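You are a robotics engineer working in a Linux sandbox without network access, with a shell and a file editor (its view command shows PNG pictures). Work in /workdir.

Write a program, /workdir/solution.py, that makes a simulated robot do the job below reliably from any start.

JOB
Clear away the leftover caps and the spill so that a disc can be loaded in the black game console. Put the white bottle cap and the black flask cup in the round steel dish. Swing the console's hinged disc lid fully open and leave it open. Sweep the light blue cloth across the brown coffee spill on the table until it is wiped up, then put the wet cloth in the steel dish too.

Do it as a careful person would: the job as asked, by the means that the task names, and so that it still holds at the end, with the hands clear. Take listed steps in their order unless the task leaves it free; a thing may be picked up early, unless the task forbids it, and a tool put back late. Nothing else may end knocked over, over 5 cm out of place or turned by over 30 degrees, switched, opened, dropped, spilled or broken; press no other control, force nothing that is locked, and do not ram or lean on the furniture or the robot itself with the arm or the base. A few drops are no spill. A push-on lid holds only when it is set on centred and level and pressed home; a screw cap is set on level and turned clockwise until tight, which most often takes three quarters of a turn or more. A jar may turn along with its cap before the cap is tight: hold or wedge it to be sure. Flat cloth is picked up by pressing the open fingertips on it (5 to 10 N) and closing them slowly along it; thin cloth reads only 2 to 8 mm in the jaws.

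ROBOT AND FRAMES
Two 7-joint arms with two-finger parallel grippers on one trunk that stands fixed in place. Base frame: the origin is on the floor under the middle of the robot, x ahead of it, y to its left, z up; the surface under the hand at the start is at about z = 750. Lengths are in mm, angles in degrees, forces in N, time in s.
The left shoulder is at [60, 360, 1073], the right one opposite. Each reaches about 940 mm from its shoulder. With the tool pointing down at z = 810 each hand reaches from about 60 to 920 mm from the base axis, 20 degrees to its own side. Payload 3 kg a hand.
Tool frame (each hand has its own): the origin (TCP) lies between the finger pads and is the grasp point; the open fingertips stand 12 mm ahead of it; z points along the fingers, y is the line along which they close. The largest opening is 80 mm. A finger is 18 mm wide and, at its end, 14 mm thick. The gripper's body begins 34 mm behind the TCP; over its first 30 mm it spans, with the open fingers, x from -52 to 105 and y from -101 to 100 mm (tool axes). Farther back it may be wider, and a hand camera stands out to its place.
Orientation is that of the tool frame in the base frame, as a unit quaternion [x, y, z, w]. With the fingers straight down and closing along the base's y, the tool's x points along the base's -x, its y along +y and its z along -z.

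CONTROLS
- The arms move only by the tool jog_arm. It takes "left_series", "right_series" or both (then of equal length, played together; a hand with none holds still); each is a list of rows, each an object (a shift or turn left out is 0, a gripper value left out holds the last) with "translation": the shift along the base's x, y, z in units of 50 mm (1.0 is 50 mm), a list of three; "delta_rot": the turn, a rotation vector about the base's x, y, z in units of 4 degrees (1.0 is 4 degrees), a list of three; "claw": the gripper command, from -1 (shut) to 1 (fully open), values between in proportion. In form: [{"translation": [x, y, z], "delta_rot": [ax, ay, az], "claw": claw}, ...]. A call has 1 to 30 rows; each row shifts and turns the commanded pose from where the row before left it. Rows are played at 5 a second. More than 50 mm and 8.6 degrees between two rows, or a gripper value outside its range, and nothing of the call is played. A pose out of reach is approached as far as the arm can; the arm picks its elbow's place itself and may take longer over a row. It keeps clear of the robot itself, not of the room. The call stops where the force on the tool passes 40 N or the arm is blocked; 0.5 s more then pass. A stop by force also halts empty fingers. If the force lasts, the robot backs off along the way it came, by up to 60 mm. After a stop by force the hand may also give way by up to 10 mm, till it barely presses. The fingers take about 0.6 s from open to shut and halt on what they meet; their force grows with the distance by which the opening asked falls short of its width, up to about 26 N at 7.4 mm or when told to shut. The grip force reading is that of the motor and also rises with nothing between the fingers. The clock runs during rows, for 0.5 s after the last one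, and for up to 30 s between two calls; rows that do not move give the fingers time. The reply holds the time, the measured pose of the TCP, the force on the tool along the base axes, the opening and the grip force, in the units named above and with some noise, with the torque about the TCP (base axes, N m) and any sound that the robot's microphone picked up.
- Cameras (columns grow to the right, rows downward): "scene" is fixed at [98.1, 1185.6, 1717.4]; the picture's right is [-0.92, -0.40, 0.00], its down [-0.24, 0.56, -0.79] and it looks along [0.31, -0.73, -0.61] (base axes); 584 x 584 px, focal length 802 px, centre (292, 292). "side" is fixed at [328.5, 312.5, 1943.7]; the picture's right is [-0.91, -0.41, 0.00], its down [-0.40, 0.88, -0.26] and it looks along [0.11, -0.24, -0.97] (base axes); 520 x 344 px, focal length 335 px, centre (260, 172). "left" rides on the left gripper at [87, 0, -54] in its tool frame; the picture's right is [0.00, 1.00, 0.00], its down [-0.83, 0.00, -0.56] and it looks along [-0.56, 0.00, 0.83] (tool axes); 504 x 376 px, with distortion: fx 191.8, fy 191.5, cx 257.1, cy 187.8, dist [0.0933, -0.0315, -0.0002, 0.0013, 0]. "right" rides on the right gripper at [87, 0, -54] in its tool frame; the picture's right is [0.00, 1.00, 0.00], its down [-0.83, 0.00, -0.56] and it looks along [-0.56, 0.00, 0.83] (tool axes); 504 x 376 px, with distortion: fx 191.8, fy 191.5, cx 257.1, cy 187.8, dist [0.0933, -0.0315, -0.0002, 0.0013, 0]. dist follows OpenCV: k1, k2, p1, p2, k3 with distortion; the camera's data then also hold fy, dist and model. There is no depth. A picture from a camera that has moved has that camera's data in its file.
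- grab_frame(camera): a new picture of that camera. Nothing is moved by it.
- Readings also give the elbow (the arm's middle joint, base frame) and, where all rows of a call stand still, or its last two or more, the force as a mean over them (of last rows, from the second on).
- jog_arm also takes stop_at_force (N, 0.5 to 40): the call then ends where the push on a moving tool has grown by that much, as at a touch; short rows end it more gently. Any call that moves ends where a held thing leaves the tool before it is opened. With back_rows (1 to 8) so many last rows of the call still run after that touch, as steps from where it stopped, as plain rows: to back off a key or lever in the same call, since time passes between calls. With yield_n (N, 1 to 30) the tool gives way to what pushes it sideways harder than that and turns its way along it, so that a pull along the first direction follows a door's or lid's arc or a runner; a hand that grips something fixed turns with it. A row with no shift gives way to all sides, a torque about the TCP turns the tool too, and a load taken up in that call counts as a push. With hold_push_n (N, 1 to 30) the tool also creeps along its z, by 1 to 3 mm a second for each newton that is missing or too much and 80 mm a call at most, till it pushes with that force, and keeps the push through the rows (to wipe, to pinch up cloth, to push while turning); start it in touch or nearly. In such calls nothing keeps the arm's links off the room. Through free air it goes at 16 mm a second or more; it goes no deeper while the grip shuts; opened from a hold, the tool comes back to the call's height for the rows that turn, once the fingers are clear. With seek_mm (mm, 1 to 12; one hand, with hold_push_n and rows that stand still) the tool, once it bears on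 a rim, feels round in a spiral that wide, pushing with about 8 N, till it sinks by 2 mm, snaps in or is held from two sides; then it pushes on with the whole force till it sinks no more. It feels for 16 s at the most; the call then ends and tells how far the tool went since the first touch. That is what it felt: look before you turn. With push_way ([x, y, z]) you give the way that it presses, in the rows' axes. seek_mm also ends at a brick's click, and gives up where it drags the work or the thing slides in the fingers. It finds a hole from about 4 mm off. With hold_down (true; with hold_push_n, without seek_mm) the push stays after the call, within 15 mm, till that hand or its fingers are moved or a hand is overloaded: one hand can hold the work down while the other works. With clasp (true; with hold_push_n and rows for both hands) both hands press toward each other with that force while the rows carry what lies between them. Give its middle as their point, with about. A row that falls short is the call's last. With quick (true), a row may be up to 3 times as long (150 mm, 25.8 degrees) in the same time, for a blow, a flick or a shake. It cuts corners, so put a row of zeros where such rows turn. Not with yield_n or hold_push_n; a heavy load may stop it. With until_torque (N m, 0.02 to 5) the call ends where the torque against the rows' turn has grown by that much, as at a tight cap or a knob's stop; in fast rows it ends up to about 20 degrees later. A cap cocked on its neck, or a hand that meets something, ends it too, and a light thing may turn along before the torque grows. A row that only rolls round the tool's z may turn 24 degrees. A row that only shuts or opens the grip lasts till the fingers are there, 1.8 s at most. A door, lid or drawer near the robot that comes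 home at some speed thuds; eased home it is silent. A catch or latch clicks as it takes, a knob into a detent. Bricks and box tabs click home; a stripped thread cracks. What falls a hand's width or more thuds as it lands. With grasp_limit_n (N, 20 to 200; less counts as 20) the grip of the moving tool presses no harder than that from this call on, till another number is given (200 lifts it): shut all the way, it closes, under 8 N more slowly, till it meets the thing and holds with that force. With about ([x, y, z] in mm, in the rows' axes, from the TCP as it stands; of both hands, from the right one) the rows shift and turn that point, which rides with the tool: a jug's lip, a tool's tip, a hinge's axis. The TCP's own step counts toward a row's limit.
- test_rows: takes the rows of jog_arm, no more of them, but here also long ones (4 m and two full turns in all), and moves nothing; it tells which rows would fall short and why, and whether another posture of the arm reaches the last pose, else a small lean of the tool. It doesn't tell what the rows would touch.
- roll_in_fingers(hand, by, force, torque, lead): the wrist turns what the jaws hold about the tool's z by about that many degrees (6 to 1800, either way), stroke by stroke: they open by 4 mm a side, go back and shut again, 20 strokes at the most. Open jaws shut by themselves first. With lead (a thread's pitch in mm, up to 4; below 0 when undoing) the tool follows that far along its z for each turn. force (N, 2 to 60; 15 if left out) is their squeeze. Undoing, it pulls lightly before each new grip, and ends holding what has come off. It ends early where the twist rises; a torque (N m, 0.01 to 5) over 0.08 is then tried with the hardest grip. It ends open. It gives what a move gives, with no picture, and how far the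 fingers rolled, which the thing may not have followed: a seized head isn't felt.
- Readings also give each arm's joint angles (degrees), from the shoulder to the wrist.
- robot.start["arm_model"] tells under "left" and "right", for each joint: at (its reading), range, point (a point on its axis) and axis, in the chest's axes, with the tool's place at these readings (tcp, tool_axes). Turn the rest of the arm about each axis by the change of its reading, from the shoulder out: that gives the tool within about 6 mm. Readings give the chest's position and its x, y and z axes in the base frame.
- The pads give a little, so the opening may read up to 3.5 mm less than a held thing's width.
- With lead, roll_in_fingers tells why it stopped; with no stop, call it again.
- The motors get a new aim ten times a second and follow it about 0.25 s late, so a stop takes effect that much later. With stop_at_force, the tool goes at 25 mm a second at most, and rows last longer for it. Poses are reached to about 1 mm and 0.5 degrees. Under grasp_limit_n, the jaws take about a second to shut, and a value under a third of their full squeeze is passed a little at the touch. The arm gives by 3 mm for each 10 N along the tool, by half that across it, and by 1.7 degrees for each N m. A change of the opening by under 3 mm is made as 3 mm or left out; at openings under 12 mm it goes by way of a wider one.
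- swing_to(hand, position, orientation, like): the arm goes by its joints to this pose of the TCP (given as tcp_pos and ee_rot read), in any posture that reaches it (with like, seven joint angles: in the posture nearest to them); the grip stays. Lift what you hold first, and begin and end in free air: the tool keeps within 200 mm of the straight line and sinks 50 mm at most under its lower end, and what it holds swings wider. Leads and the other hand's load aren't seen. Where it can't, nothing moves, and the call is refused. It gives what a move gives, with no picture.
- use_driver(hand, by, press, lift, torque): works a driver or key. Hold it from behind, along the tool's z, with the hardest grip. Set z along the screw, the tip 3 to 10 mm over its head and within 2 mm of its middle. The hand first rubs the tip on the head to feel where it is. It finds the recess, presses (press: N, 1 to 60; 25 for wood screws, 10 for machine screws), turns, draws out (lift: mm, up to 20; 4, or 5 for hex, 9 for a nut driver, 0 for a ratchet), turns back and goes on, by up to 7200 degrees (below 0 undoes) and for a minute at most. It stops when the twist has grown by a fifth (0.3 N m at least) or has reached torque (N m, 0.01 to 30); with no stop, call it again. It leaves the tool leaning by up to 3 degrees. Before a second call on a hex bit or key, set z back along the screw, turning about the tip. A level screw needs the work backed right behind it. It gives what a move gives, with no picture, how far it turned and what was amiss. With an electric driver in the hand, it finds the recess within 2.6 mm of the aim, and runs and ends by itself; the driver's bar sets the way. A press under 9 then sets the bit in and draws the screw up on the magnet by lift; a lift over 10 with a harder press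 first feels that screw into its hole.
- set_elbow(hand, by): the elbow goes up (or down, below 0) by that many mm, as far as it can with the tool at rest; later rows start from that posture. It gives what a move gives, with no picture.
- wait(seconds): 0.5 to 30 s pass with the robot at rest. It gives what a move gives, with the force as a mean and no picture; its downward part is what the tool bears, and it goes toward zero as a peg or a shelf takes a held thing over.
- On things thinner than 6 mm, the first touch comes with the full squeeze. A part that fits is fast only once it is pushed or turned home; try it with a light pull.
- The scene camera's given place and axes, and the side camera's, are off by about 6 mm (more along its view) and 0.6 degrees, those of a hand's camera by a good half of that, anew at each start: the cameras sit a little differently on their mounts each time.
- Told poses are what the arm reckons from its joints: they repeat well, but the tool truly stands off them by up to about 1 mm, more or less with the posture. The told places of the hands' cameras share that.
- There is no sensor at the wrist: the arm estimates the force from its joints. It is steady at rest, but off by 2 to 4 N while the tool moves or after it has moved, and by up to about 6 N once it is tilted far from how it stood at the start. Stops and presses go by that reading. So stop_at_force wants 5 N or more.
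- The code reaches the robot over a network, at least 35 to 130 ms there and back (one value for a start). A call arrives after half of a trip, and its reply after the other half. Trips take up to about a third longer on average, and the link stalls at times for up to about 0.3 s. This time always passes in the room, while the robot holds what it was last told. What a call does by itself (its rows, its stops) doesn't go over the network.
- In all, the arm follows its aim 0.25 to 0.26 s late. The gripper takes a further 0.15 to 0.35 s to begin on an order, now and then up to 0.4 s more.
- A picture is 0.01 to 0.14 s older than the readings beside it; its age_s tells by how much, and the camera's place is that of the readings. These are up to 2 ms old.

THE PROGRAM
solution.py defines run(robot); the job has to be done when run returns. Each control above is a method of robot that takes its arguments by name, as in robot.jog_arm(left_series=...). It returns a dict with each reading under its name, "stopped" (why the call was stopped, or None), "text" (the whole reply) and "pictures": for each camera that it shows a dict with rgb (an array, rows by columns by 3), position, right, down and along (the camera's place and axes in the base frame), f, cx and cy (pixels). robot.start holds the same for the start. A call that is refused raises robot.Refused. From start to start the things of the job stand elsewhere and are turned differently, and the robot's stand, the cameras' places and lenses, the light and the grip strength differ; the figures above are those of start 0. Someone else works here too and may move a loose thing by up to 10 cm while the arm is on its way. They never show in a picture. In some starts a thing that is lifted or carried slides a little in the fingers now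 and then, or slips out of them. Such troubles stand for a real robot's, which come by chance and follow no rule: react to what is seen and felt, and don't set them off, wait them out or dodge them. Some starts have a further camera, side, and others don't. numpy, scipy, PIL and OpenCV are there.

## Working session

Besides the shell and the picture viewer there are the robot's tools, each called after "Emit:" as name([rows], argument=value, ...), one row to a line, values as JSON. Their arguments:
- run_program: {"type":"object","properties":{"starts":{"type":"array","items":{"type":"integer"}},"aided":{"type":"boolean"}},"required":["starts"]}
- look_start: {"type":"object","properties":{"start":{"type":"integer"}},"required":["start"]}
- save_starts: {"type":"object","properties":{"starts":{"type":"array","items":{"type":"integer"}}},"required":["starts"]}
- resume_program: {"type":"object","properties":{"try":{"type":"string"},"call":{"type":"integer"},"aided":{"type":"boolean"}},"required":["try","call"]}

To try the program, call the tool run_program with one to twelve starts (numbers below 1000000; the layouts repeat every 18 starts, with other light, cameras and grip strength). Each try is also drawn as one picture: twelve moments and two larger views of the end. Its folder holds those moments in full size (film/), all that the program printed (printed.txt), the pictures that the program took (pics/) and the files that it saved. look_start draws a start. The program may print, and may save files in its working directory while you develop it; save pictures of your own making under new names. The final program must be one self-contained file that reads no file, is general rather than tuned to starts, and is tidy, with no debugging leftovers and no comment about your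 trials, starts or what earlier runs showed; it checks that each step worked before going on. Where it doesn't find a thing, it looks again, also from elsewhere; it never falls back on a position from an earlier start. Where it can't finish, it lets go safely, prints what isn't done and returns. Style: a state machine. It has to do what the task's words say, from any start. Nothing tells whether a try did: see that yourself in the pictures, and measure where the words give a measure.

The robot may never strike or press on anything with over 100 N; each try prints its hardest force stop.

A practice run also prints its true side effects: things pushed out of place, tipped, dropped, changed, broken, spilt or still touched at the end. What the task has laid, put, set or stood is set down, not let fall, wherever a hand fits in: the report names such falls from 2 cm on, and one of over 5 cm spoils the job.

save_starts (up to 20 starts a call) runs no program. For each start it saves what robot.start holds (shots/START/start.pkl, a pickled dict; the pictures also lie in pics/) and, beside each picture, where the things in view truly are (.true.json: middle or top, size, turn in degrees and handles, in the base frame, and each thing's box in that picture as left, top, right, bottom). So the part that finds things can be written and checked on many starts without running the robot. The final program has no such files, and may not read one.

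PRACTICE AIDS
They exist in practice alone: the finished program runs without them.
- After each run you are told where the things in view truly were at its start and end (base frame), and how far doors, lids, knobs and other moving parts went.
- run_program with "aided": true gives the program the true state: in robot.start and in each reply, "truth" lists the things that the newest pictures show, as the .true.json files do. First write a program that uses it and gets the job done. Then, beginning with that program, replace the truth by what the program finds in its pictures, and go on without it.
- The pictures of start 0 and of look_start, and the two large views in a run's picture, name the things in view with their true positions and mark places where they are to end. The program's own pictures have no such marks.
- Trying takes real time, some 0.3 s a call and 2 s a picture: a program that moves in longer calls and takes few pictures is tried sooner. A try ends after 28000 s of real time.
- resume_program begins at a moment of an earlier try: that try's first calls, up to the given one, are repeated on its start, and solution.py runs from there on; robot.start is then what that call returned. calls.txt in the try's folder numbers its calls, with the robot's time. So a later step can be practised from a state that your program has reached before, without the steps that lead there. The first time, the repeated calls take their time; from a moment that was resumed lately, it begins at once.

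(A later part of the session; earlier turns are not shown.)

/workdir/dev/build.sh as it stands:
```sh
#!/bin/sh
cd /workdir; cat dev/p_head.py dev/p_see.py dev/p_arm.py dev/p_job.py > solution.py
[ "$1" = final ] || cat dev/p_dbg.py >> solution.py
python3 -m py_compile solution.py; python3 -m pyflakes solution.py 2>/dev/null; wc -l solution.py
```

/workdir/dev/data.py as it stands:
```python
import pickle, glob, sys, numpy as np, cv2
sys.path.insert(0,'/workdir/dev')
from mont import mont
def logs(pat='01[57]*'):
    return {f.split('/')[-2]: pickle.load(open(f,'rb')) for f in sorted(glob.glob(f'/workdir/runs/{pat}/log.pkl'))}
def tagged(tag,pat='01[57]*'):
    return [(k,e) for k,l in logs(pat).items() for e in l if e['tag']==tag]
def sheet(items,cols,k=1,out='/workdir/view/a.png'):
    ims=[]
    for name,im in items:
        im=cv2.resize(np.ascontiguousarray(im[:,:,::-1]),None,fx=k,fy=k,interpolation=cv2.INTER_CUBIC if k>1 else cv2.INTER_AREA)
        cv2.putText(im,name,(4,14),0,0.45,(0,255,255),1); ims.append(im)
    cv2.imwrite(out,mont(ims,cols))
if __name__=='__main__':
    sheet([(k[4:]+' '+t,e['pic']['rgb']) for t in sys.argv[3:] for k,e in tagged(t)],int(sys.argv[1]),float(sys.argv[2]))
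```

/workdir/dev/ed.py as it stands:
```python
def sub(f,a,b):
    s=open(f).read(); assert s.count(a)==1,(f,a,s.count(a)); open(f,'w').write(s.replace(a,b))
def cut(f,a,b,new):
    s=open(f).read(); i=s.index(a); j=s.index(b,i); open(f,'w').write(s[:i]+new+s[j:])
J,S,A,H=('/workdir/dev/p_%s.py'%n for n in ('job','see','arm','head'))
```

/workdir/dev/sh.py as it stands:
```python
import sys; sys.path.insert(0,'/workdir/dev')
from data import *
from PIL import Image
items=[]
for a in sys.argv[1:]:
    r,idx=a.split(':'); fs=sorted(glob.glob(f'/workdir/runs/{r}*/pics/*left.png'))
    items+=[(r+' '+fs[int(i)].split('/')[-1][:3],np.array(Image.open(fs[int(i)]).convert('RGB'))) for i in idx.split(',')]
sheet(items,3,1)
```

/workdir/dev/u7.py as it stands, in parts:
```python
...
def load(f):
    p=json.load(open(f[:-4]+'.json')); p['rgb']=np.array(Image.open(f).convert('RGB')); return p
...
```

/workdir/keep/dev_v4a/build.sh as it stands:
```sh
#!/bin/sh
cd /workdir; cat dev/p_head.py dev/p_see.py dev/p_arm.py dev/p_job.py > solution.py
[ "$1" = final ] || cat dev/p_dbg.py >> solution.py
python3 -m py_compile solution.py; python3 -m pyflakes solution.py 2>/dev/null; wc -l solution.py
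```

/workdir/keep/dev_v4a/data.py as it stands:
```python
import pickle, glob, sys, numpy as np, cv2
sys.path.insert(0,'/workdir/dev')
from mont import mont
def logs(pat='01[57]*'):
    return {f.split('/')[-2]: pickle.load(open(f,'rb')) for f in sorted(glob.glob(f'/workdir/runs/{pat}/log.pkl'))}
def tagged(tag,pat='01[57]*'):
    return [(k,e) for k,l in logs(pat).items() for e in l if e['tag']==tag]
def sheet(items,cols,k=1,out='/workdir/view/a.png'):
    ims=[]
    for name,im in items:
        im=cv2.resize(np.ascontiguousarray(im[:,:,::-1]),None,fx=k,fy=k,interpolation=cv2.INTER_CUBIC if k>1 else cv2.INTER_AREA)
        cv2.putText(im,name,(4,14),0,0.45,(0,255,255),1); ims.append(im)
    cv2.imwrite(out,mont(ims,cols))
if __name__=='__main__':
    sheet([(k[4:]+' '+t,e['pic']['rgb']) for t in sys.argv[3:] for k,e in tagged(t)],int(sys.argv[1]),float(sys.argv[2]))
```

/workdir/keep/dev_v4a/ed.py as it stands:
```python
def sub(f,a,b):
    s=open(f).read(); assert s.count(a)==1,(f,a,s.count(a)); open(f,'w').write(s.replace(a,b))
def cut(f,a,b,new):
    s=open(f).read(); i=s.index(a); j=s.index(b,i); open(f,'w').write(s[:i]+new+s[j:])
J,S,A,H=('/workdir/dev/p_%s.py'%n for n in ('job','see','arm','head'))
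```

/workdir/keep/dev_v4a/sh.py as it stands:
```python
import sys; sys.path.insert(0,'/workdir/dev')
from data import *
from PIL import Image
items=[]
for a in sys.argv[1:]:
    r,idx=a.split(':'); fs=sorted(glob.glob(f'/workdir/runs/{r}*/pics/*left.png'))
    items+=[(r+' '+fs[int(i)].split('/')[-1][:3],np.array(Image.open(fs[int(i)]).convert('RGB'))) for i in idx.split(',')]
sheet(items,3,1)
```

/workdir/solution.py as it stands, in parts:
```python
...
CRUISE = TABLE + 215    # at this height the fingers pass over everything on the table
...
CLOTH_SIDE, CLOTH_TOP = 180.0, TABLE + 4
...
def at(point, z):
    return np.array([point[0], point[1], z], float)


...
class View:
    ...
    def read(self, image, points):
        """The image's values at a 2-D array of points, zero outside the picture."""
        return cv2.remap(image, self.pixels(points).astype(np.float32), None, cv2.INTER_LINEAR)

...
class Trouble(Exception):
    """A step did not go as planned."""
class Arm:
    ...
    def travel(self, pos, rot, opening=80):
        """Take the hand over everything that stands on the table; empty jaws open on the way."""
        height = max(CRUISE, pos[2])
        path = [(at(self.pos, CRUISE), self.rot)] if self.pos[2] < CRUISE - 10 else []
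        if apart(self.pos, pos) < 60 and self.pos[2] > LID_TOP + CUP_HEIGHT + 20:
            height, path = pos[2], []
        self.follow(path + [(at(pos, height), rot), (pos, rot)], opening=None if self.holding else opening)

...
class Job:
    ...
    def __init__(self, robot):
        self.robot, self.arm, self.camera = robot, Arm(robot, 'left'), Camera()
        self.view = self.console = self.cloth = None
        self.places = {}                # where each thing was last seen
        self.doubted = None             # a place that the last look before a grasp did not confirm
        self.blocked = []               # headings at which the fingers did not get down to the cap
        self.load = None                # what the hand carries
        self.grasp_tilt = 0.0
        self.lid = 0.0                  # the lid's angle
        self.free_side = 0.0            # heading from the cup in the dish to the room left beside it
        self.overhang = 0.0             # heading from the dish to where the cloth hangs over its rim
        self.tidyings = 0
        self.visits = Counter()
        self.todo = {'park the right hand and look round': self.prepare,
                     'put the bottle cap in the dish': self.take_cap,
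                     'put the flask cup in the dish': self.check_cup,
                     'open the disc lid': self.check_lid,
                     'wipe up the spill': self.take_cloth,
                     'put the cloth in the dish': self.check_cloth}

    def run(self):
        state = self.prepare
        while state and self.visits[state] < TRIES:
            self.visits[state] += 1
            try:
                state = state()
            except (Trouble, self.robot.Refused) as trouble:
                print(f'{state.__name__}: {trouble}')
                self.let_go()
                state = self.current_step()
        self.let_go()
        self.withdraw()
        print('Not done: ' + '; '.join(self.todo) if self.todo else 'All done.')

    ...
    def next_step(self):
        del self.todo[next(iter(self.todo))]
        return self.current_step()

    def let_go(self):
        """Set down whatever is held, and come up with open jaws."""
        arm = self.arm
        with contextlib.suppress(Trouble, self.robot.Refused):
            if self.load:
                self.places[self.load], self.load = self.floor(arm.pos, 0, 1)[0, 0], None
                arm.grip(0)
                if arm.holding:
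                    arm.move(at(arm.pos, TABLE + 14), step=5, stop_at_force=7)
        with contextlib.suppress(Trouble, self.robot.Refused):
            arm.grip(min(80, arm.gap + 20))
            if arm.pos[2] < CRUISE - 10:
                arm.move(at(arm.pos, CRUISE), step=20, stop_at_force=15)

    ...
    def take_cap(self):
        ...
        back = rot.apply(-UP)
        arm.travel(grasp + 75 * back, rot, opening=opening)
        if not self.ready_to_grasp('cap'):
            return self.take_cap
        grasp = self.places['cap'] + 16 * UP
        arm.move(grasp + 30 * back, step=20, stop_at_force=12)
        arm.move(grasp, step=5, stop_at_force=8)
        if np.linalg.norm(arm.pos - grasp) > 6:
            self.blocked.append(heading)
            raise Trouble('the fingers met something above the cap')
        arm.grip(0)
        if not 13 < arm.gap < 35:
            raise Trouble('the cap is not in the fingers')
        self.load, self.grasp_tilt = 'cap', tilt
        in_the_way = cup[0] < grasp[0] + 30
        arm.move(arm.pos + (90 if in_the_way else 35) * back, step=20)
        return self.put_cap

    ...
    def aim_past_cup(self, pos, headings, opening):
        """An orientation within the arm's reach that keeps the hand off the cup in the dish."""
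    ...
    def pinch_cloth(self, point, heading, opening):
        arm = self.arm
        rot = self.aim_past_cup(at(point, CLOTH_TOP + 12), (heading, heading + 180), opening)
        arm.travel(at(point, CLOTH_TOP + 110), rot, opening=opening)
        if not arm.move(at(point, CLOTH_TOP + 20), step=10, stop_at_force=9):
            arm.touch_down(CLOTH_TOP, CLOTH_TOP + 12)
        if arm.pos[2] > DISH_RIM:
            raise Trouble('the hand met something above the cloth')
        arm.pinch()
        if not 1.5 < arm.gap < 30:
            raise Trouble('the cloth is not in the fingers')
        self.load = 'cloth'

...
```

Emit:
resume_program(try="040_start118", call=82)

```text
start 118: the program ran to its end; ended at 256 s after 46 calls; force stops 0; side effects: none; picture: runs/055_start118/film.png
truly, at the start (base frame, mm): bottle cap middle [800.0, 120.0, 819.0], turned -90.0 degrees; steel parts dish middle [390.0, -88.0, 771.0], turned 173.0 degrees; flask cup middle [870.0, 170.0, 844.0], turned -90.0 degrees; disc lid middle [846.0, 153.0, 809.0], turned to -0.0 degrees (shut 0.0, open 100.0); microfibre cloth middle [400.0, 378.0, 753.0], its own corners [[304.0, 461.0, 754.0], [316.0, 283.0, 753.0], [495.0, 295.0, 755.0], [484.0, 474.0, 753.0]], 100% lying open; right thumb stick middle [607.0, 591.0, 791.0], turned to 0.0 degrees (shut 0.0, open 20.0); right stick dome middle [607.0, 591.0, 778.0], turned to -0.0 degrees (shut 0.0, open 20.0); number four button middle [582.0, 606.0, 779.0], slid to -0.0 (shut 0.0, open 2.0); number three button middle [582.0, 625.0, 779.0], slid to -0.0 (shut 0.0, open 2.0); video lead middle [712.0, 351.0, 754.0]; hook pick middle [595.0, -105.0, 758.0], turned 1.0 degrees; link button middle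 [606.0, 635.0, 779.0], slid to -0.0 (shut 0.0, open 2.0); small usb plug middle [676.0, 548.0, 754.0], turned 175.0 degrees; number two button middle [582.0, 644.0, 779.0], slid to -0.0 (shut 0.0, open 2.0); wooden toothpick middle [565.0, -152.0, 751.0], turned 13.0 degrees; cotton bud middle [570.0, -58.0, 752.0], turned 17.0 degrees
truly, at the end (base frame, mm): bottle cap middle [432.0, -57.0, 773.0], turned -83.0 degrees; steel parts dish middle [390.0, -78.0, 771.0], turned 174.0 degrees; flask cup middle [368.0, -60.0, 800.0], turned -134.0 degrees; disc lid middle [940.0, 153.0, 890.0], turned to 100.0 degrees (shut 0.0, open 100.0); microfibre cloth middle [403.0, -105.0, 791.0], its own corners [[468.0, -95.0, 793.0], [411.0, -56.0, 768.0], [438.0, -124.0, 791.0], [427.0, -74.0, 774.0]], 22% lying open; hook pick middle [595.0, -105.0, 758.0], turned 1.0 degrees; wooden toothpick middle [565.0, -152.0, 751.0], turned 13.0 degrees; cotton bud middle [574.0, -67.0, 752.0], turned 26.0 degrees; torch button middle [539.0, 70.0, 770.0], slid to -0.0 (shut 0.0, open 2.0); small glass dish middle [625.0, -195.0, 767.0], turned -90.0 degrees; pocket torch middle [540.0, 85.0, 760.0], turned -94.0 degrees; alcohol bottle middle [730.0, -191.0, 846.0], turned 140.0 degrees; console power plug middle [707.0, 2.0, 779.0], turned -90.0 degrees; console power cord middle [742.0, -54.0, 763.0]; flowered mug middle [609.0, -670.0, 802.0], turned -132.0 degrees; console power button middle [772.0, 16.0, 807.0], slid to -0.0 (shut 0.0, open 2.0)
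truly, parts that move: disc lid turns from 0 (shut) to 100 (open) degrees: -0 at the start, -0 to 100 on the way, 100 at the end; right thumb stick turns from 0 (shut) to 20 (open) degrees: 0 at the start, 0 to 0 on the way, 0 at the end; right stick dome turns from 0 (shut) to 20 (open) degrees: -0 at the start, -0 to -0 on the way, -0 at the end; number four button slides from 0 (shut) to 2 (open) mm: -0 at the start, -0 to -0 on the way, -0 at the end; number three button slides from 0 (shut) to 2 (open) mm: -0 at the start, -0 to -0 on the way, -0 at the end; link button slides from 0 (shut) to 2 (open) mm: -0 at the start, -0 to -0 on the way, -0 at the end; number two button slides from 0 (shut) to 2 (open) mm: -0 at the start, -0 to -0 on the way, -0 at the end; console power button slides from 0 (shut) to 2 (open) mm: -0 at the start, -0 to -0 on the way, -0 at the end
restored 040_start118 18 take_corner/sight 0.54
take_corner
dropped station [ 529.  -19. 1042.]
put_cloth: sim
take_corner
cloth in/out 6212 1696 108.0
tuck_cloth
cloth in/out 6416 1104 105.0
tuck_cloth
cloth in/out 6540 224 86.0
All done.
118 end in 6488 out 296 max 86
```

Emit:
resume_program(try="040_start120", call=82)

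```text
start 120: the program ran to its end; ended at 268 s after 48 calls; force stops 0; side effects: none; picture: runs/056_start120/film.png
truly, at the start (base frame, mm): bottle cap middle [750.0, 170.0, 819.0], turned -90.0 degrees; steel parts dish middle [305.0, -27.0, 771.0], turned -156.0 degrees; flask cup middle [820.0, 220.0, 844.0], turned -90.0 degrees; disc lid middle [796.0, 203.0, 809.0], turned to -0.0 degrees (shut 0.0, open 100.0); microfibre cloth middle [350.0, 428.0, 753.0], its own corners [[254.0, 511.0, 754.0], [266.0, 333.0, 753.0], [445.0, 345.0, 755.0], [434.0, 524.0, 753.0]], 100% lying open; right thumb stick middle [557.0, 641.0, 791.0], turned to 0.0 degrees (shut 0.0, open 20.0); console video plug middle [565.0, 247.0, 755.0], turned -140.0 degrees; right stick dome middle [557.0, 641.0, 778.0], turned to -0.0 degrees (shut 0.0, open 20.0); hook pick middle [545.0, -55.0, 758.0], turned 1.0 degrees; video lead middle [662.0, 402.0, 754.0]; number four button middle [532.0, 656.0, 779.0], slid to -0.0 (shut 0.0, open 2.0); cotton bud middle [520.0, -8.0, 752.0], turned 17.0 degrees
truly, at the end (base frame, mm): bottle cap middle [346.0, -23.0, 773.0], turned -100.0 degrees; steel parts dish middle [304.0, -25.0, 771.0], turned -156.0 degrees; flask cup middle [291.0, -5.0, 797.0], turned -142.0 degrees; disc lid middle [890.0, 203.0, 890.0], turned to 100.0 degrees (shut 0.0, open 100.0); microfibre cloth middle [301.0, -55.0, 799.0], its own corners [[317.0, 13.0, 834.0], [312.0, -51.0, 768.0], [328.0, -27.0, 767.0], [364.0, -41.0, 780.0]], 29% lying open; hook pick middle [545.0, -55.0, 758.0], turned 1.0 degrees; wooden toothpick middle [515.0, -102.0, 751.0], turned 13.0 degrees; cotton bud middle [520.0, -8.0, 752.0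], turned 17.0 degrees; torch button middle [495.0, 120.0, 770.0], slid to -0.0 (shut 0.0, open 2.0); pocket torch middle [495.0, 135.0, 760.0], turned -90.0 degrees; small glass dish middle [575.0, -145.0, 767.0], turned -90.0 degrees; flowered mug middle [559.0, -620.0, 802.0], turned -131.0 degrees; alcohol bottle middle [589.0, -279.0, 846.0], turned 42.0 degrees; console power plug middle [657.0, 52.0, 779.0], turned -90.0 degrees; console power cord middle [692.0, -4.0, 763.0]; console video plug middle [565.0, 247.0, 755.0], turned -140.0 degrees
truly, parts that move: disc lid turns from 0 (shut) to 100 (open) degrees: -0 at the start, -0 to 100 on the way, 100 at the end; right thumb stick turns from 0 (shut) to 20 (open) degrees: 0 at the start, 0 to 0 on the way, 0 at the end; right stick dome turns from 0 (shut) to 20 (open) degrees: -0 at the start, -0 to -0 on the way, -0 at the end; number four button slides from 0 (shut) to 2 (open) mm: -0 at the start, -0 to -0 on the way, -0 at the end; console power button slides from 0 (shut) to 2 (open) mm: -0 at the start, -0 to -0 on the way, -0 at the end; power strip switch turns from -12 (shut) to 12 (open) degrees: 12 at the start, 12 to 12 on the way, 12 at the end; monitor power button slides from 0 (shut) to 2 (open) mm: -0 at the start, -0 to -0 on the way, -0 at the end; monitor screen turns from -3 (shut) to 12 (open) degrees: -0 at the start, -0 to -0 on the way, -0 at the end
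restored 040_start120 18 take_corner/sight 0.33
take_corner
dropped lift [ 408.  493. 1040.]
put_cloth: sim
take_corner
dropped mid [ 448.  277. 1041.]
put_cloth: sim
take_corner
cloth in/out 10336 136 84.0
All done.
120 end in 10428 out 168 max 83
```

Emit:
resume_program(try="040_start130", call=87)

```text
start 130: the program ran to its end; ended at 282 s after 49 calls; force stops 0; side effects: none; picture: runs/057_start130/film.png
truly, at the start (base frame, mm): bottle cap middle [750.0, 120.0, 819.0], turned -90.0 degrees; steel parts dish middle [290.0, -217.0, 771.0], turned 156.0 degrees; flask cup middle [820.0, 170.0, 844.0], turned -90.0 degrees; disc lid middle [796.0, 153.0, 809.0], turned to -0.0 degrees (shut 0.0, open 100.0); microfibre cloth middle [350.0, 378.0, 753.0], its own corners [[254.0, 461.0, 754.0], [266.0, 283.0, 753.0], [445.0, 295.0, 755.0], [434.0, 474.0, 753.0]], 100% lying open
truly, at the end (base frame, mm): bottle cap middle [333.0, -192.0, 773.0], turned -100.0 degrees; steel parts dish middle [292.0, -215.0, 771.0], turned 154.0 degrees; flask cup middle [282.0, -192.0, 797.0], turned -155.0 degrees; disc lid middle [890.0, 153.0, 890.0], turned to 100.0 degrees (shut 0.0, open 100.0); microfibre cloth middle [305.0, -244.0, 789.0], its own corners [[369.0, -224.0, 806.0], [313.0, -248.0, 767.0], [340.0, -245.0, 767.0], [339.0, -273.0, 800.0]], 21% lying open; alcohol bottle middle [582.0, -292.0, 846.0], turned -156.0 degrees; wooden toothpick middle [515.0, -152.0, 751.0], turned 13.0 degrees; hook pick middle [545.0, -105.0, 758.0], turned 1.0 degrees; small glass dish middle [575.0, -195.0, 767.0], turned -90.0 degrees; cotton bud middle [520.0, -58.0, 752.0], turned 17.0 degrees; flowered mug middle [559.0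, -670.0, 802.0], turned -132.0 degrees; torch button middle [495.0, 70.0, 770.0], slid to -0.0 (shut 0.0, open 2.0); pocket torch middle [495.0, 85.0, 760.0], turned -90.0 degrees
truly, parts that move: disc lid turns from 0 (shut) to 100 (open) degrees: -0 at the start, -0 to 100 on the way, 100 at the end; console power button slides from 0 (shut) to 2 (open) mm: -0 at the start, -0 to -0 on the way, -0 at the end; power strip switch turns from -12 (shut) to 12 (open) degrees: 12 at the start, 12 to 12 on the way, 12 at the end; blue case lid turns from 0 (shut) to 178 (open) degrees: -0 at the start, -0 to -0 on the way, -0 at the end; monitor power button slides from 0 (shut) to 2 (open) mm: -0 at the start, -0 to -0 on the way, -0 at the end; right thumb stick turns from 0 (shut) to 20 (open) degrees: 0 at the start, 0 to 0 on the way, 0 at the end; number four button slides from 0 (shut) to 2 (open) mm: -0 at the start, -0 to -0 on the way, -0 at the end; right stick dome turns from 0 (shut) to 20 (open) degrees: 0 at the start, 0 to 0 on the way, 0 at the end
restored 040_start130 19 take_corner/sight 0.46
take_corner
dropped low [ 339. -270.  968.]
put_cloth: sim
cloth in/out 7860 5348 141.0
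fold_cloth
cloth in/out 7024 2148 106.0
tuck_cloth
cloth in/out 7320 1412 98.0
fold_cloth
cloth in/out 6972 40 83.0
All done.
130 end in 6900 out 80 max 82
```

```bash
cd /workdir; ls shots | tr '\n' ' '; python3 - <<'E'
import json,glob,numpy as np,os
for d in sorted(glob.glob('/workdir/shots/*'),key=lambda s:int(s.split('/')[-1])):
    T={}
    for f in glob.glob(d+'/pics/*.true.json'):
        j=json.load(open(f)); j=j.get('things',j) if isinstance(j,dict) else j
        if isinstance(j,dict): T.update(j)
        else: T.update({t['name']:t for t in j})
    if 'steel parts dish' not in T: print(d,'-'); continue
    c=lambda t:np.array(t.get('centre',t.get('middle')))
    D=c(T['steel parts dish']); out=[]
    for n,t in T.items():
        try: p=c(t); r=np.hypot(*(p-D)[:2])
        except Exception: continue
        if 0<r<330 and p[2]>772: out.append((n,round(r),round(np.degrees(np.arctan2(*(p-D)[1::-1]))),t.get('size')))
    if int(d.split('/')[-1])<18: print(d[-2:],D[:2],round(np.degrees(np.arctan2(D[1]-360,D[0]-60))),out)
E
python3 dev/sh.py 054:1,2,3
```

```text
0 1 10 11 12 13 14 15 16 17 2 3 4 5 6 7 8 9 /0 [ 298. -114.] -63 [('alcohol bottle', 295, -22, [68.0, 67.0, 193.0])]
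/1 [313. -23.] -57 [('alcohol bottle', 251, -42, [68.0, 67.0, 193.0])]
/2 [310.   0.] -55 [('alcohol bottle', 258, -44, [68.0, 67.0, 193.0])]
/3 [323.  59.] -49 []
/4 [ 290. -217.] -68 [('alcohol bottle', 301, -14, [68.0, 67.0, 193.0])]
/5 [296.  84.] -49 []
/6 [369.  34.] -47 []
/7 [323. -50.] -57 [('alcohol bottle', 266, -49, [68.0, 67.0, 193.0])]
/8 [ 357. -162.] -60 [('alcohol bottle', 186, -24, [68.0, 67.0, 193.0])]
/9 [353. -77.] -56 []
10 [390. -88.] -54 [('console power plug', 330, 16, [22.0, 14.0, 51.0])]
11 [357. -99.] -57 []
12 [305. -27.] -58 []
13 [ 298. -150.] -65 [('alcohol bottle', 330, -29, [68.0, 67.0, 193.0])]
14 [308.  16.] -54 []
15 [377.  82.] -41 []
16 [ 375. -205.] -61 [('alcohol bottle', 306, 11, [68.0, 67.0, 193.0])]
17 [371. -71.] -54 [('alcohol bottle', 272, -43, [68.0, 67.0, 193.0]), ('console power plug', 311, 23, [22.0, 14.0, 51.0])]
```

View /workdir/runs/054_start116/film.png

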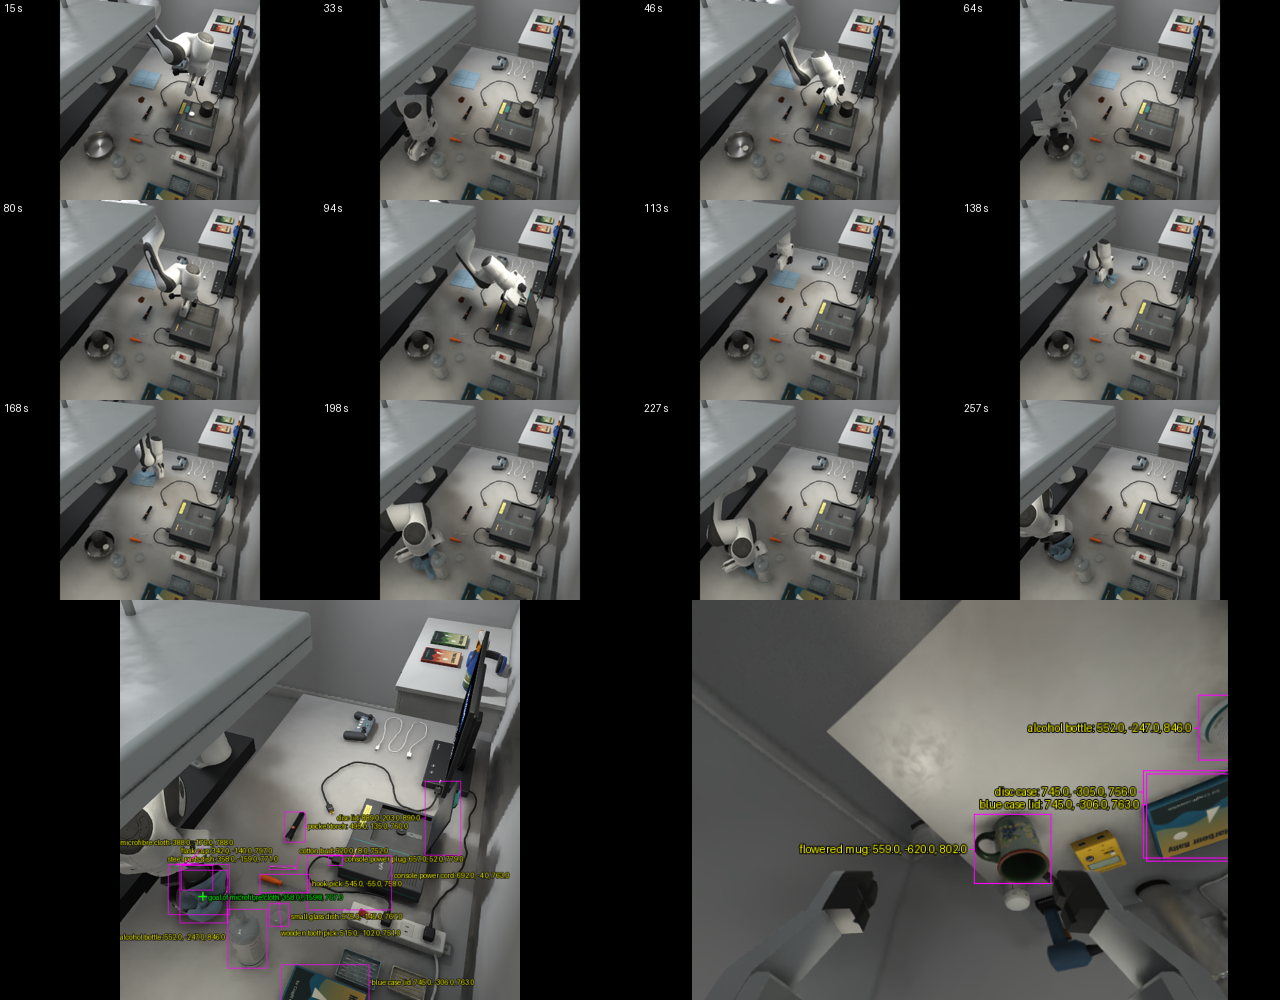

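```bash
cd /workdir && python3 - <<'E'
exec(open('/workdir/dev/ed.py').read())
sub(J,'''        arm = self.arm
        rot = self.aim_past_cup(at(point, CLOTH_TOP + 12), (heading, heading + 180), opening)
        arm.travel(at(point, CLOTH_TOP + 110), rot, opening=opening)
''','''        arm, heading = self.arm, heading + (0, 45, -45)[len(self.blocked) % 3]
        rot = self.aim_past_cup(at(point, CLOTH_TOP + 12), (heading, heading + 180), opening)
        arm.travel(at(point, CRUISE), rot, opening=opening)
''')
sub(J,"            raise Trouble('the hand met something above the cloth')","            self.blocked.append(heading)\n            raise Trouble('the hand met something above the cloth')")
sub(J,"# headings at which the fingers did not get down to the cap","# headings at which the hand met something in this step")
sub(J,"        del self.todo[next(iter(self.todo))]\n","        del self.todo[next(iter(self.todo))]\n        self.blocked = []\n")
sub(J,"            except (Trouble, self.robot.Refused) as trouble:","            except Exception as trouble:")
sub(J,"                print(f'{state.__name__}: {trouble}')","                print(f'{state.__name__}: {trouble!r}')") if False else None
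E
dev/build.sh; cp solution.py keep/v4.py; cp dev/p_*.py keep/
```

```text
1008 solution.py
```

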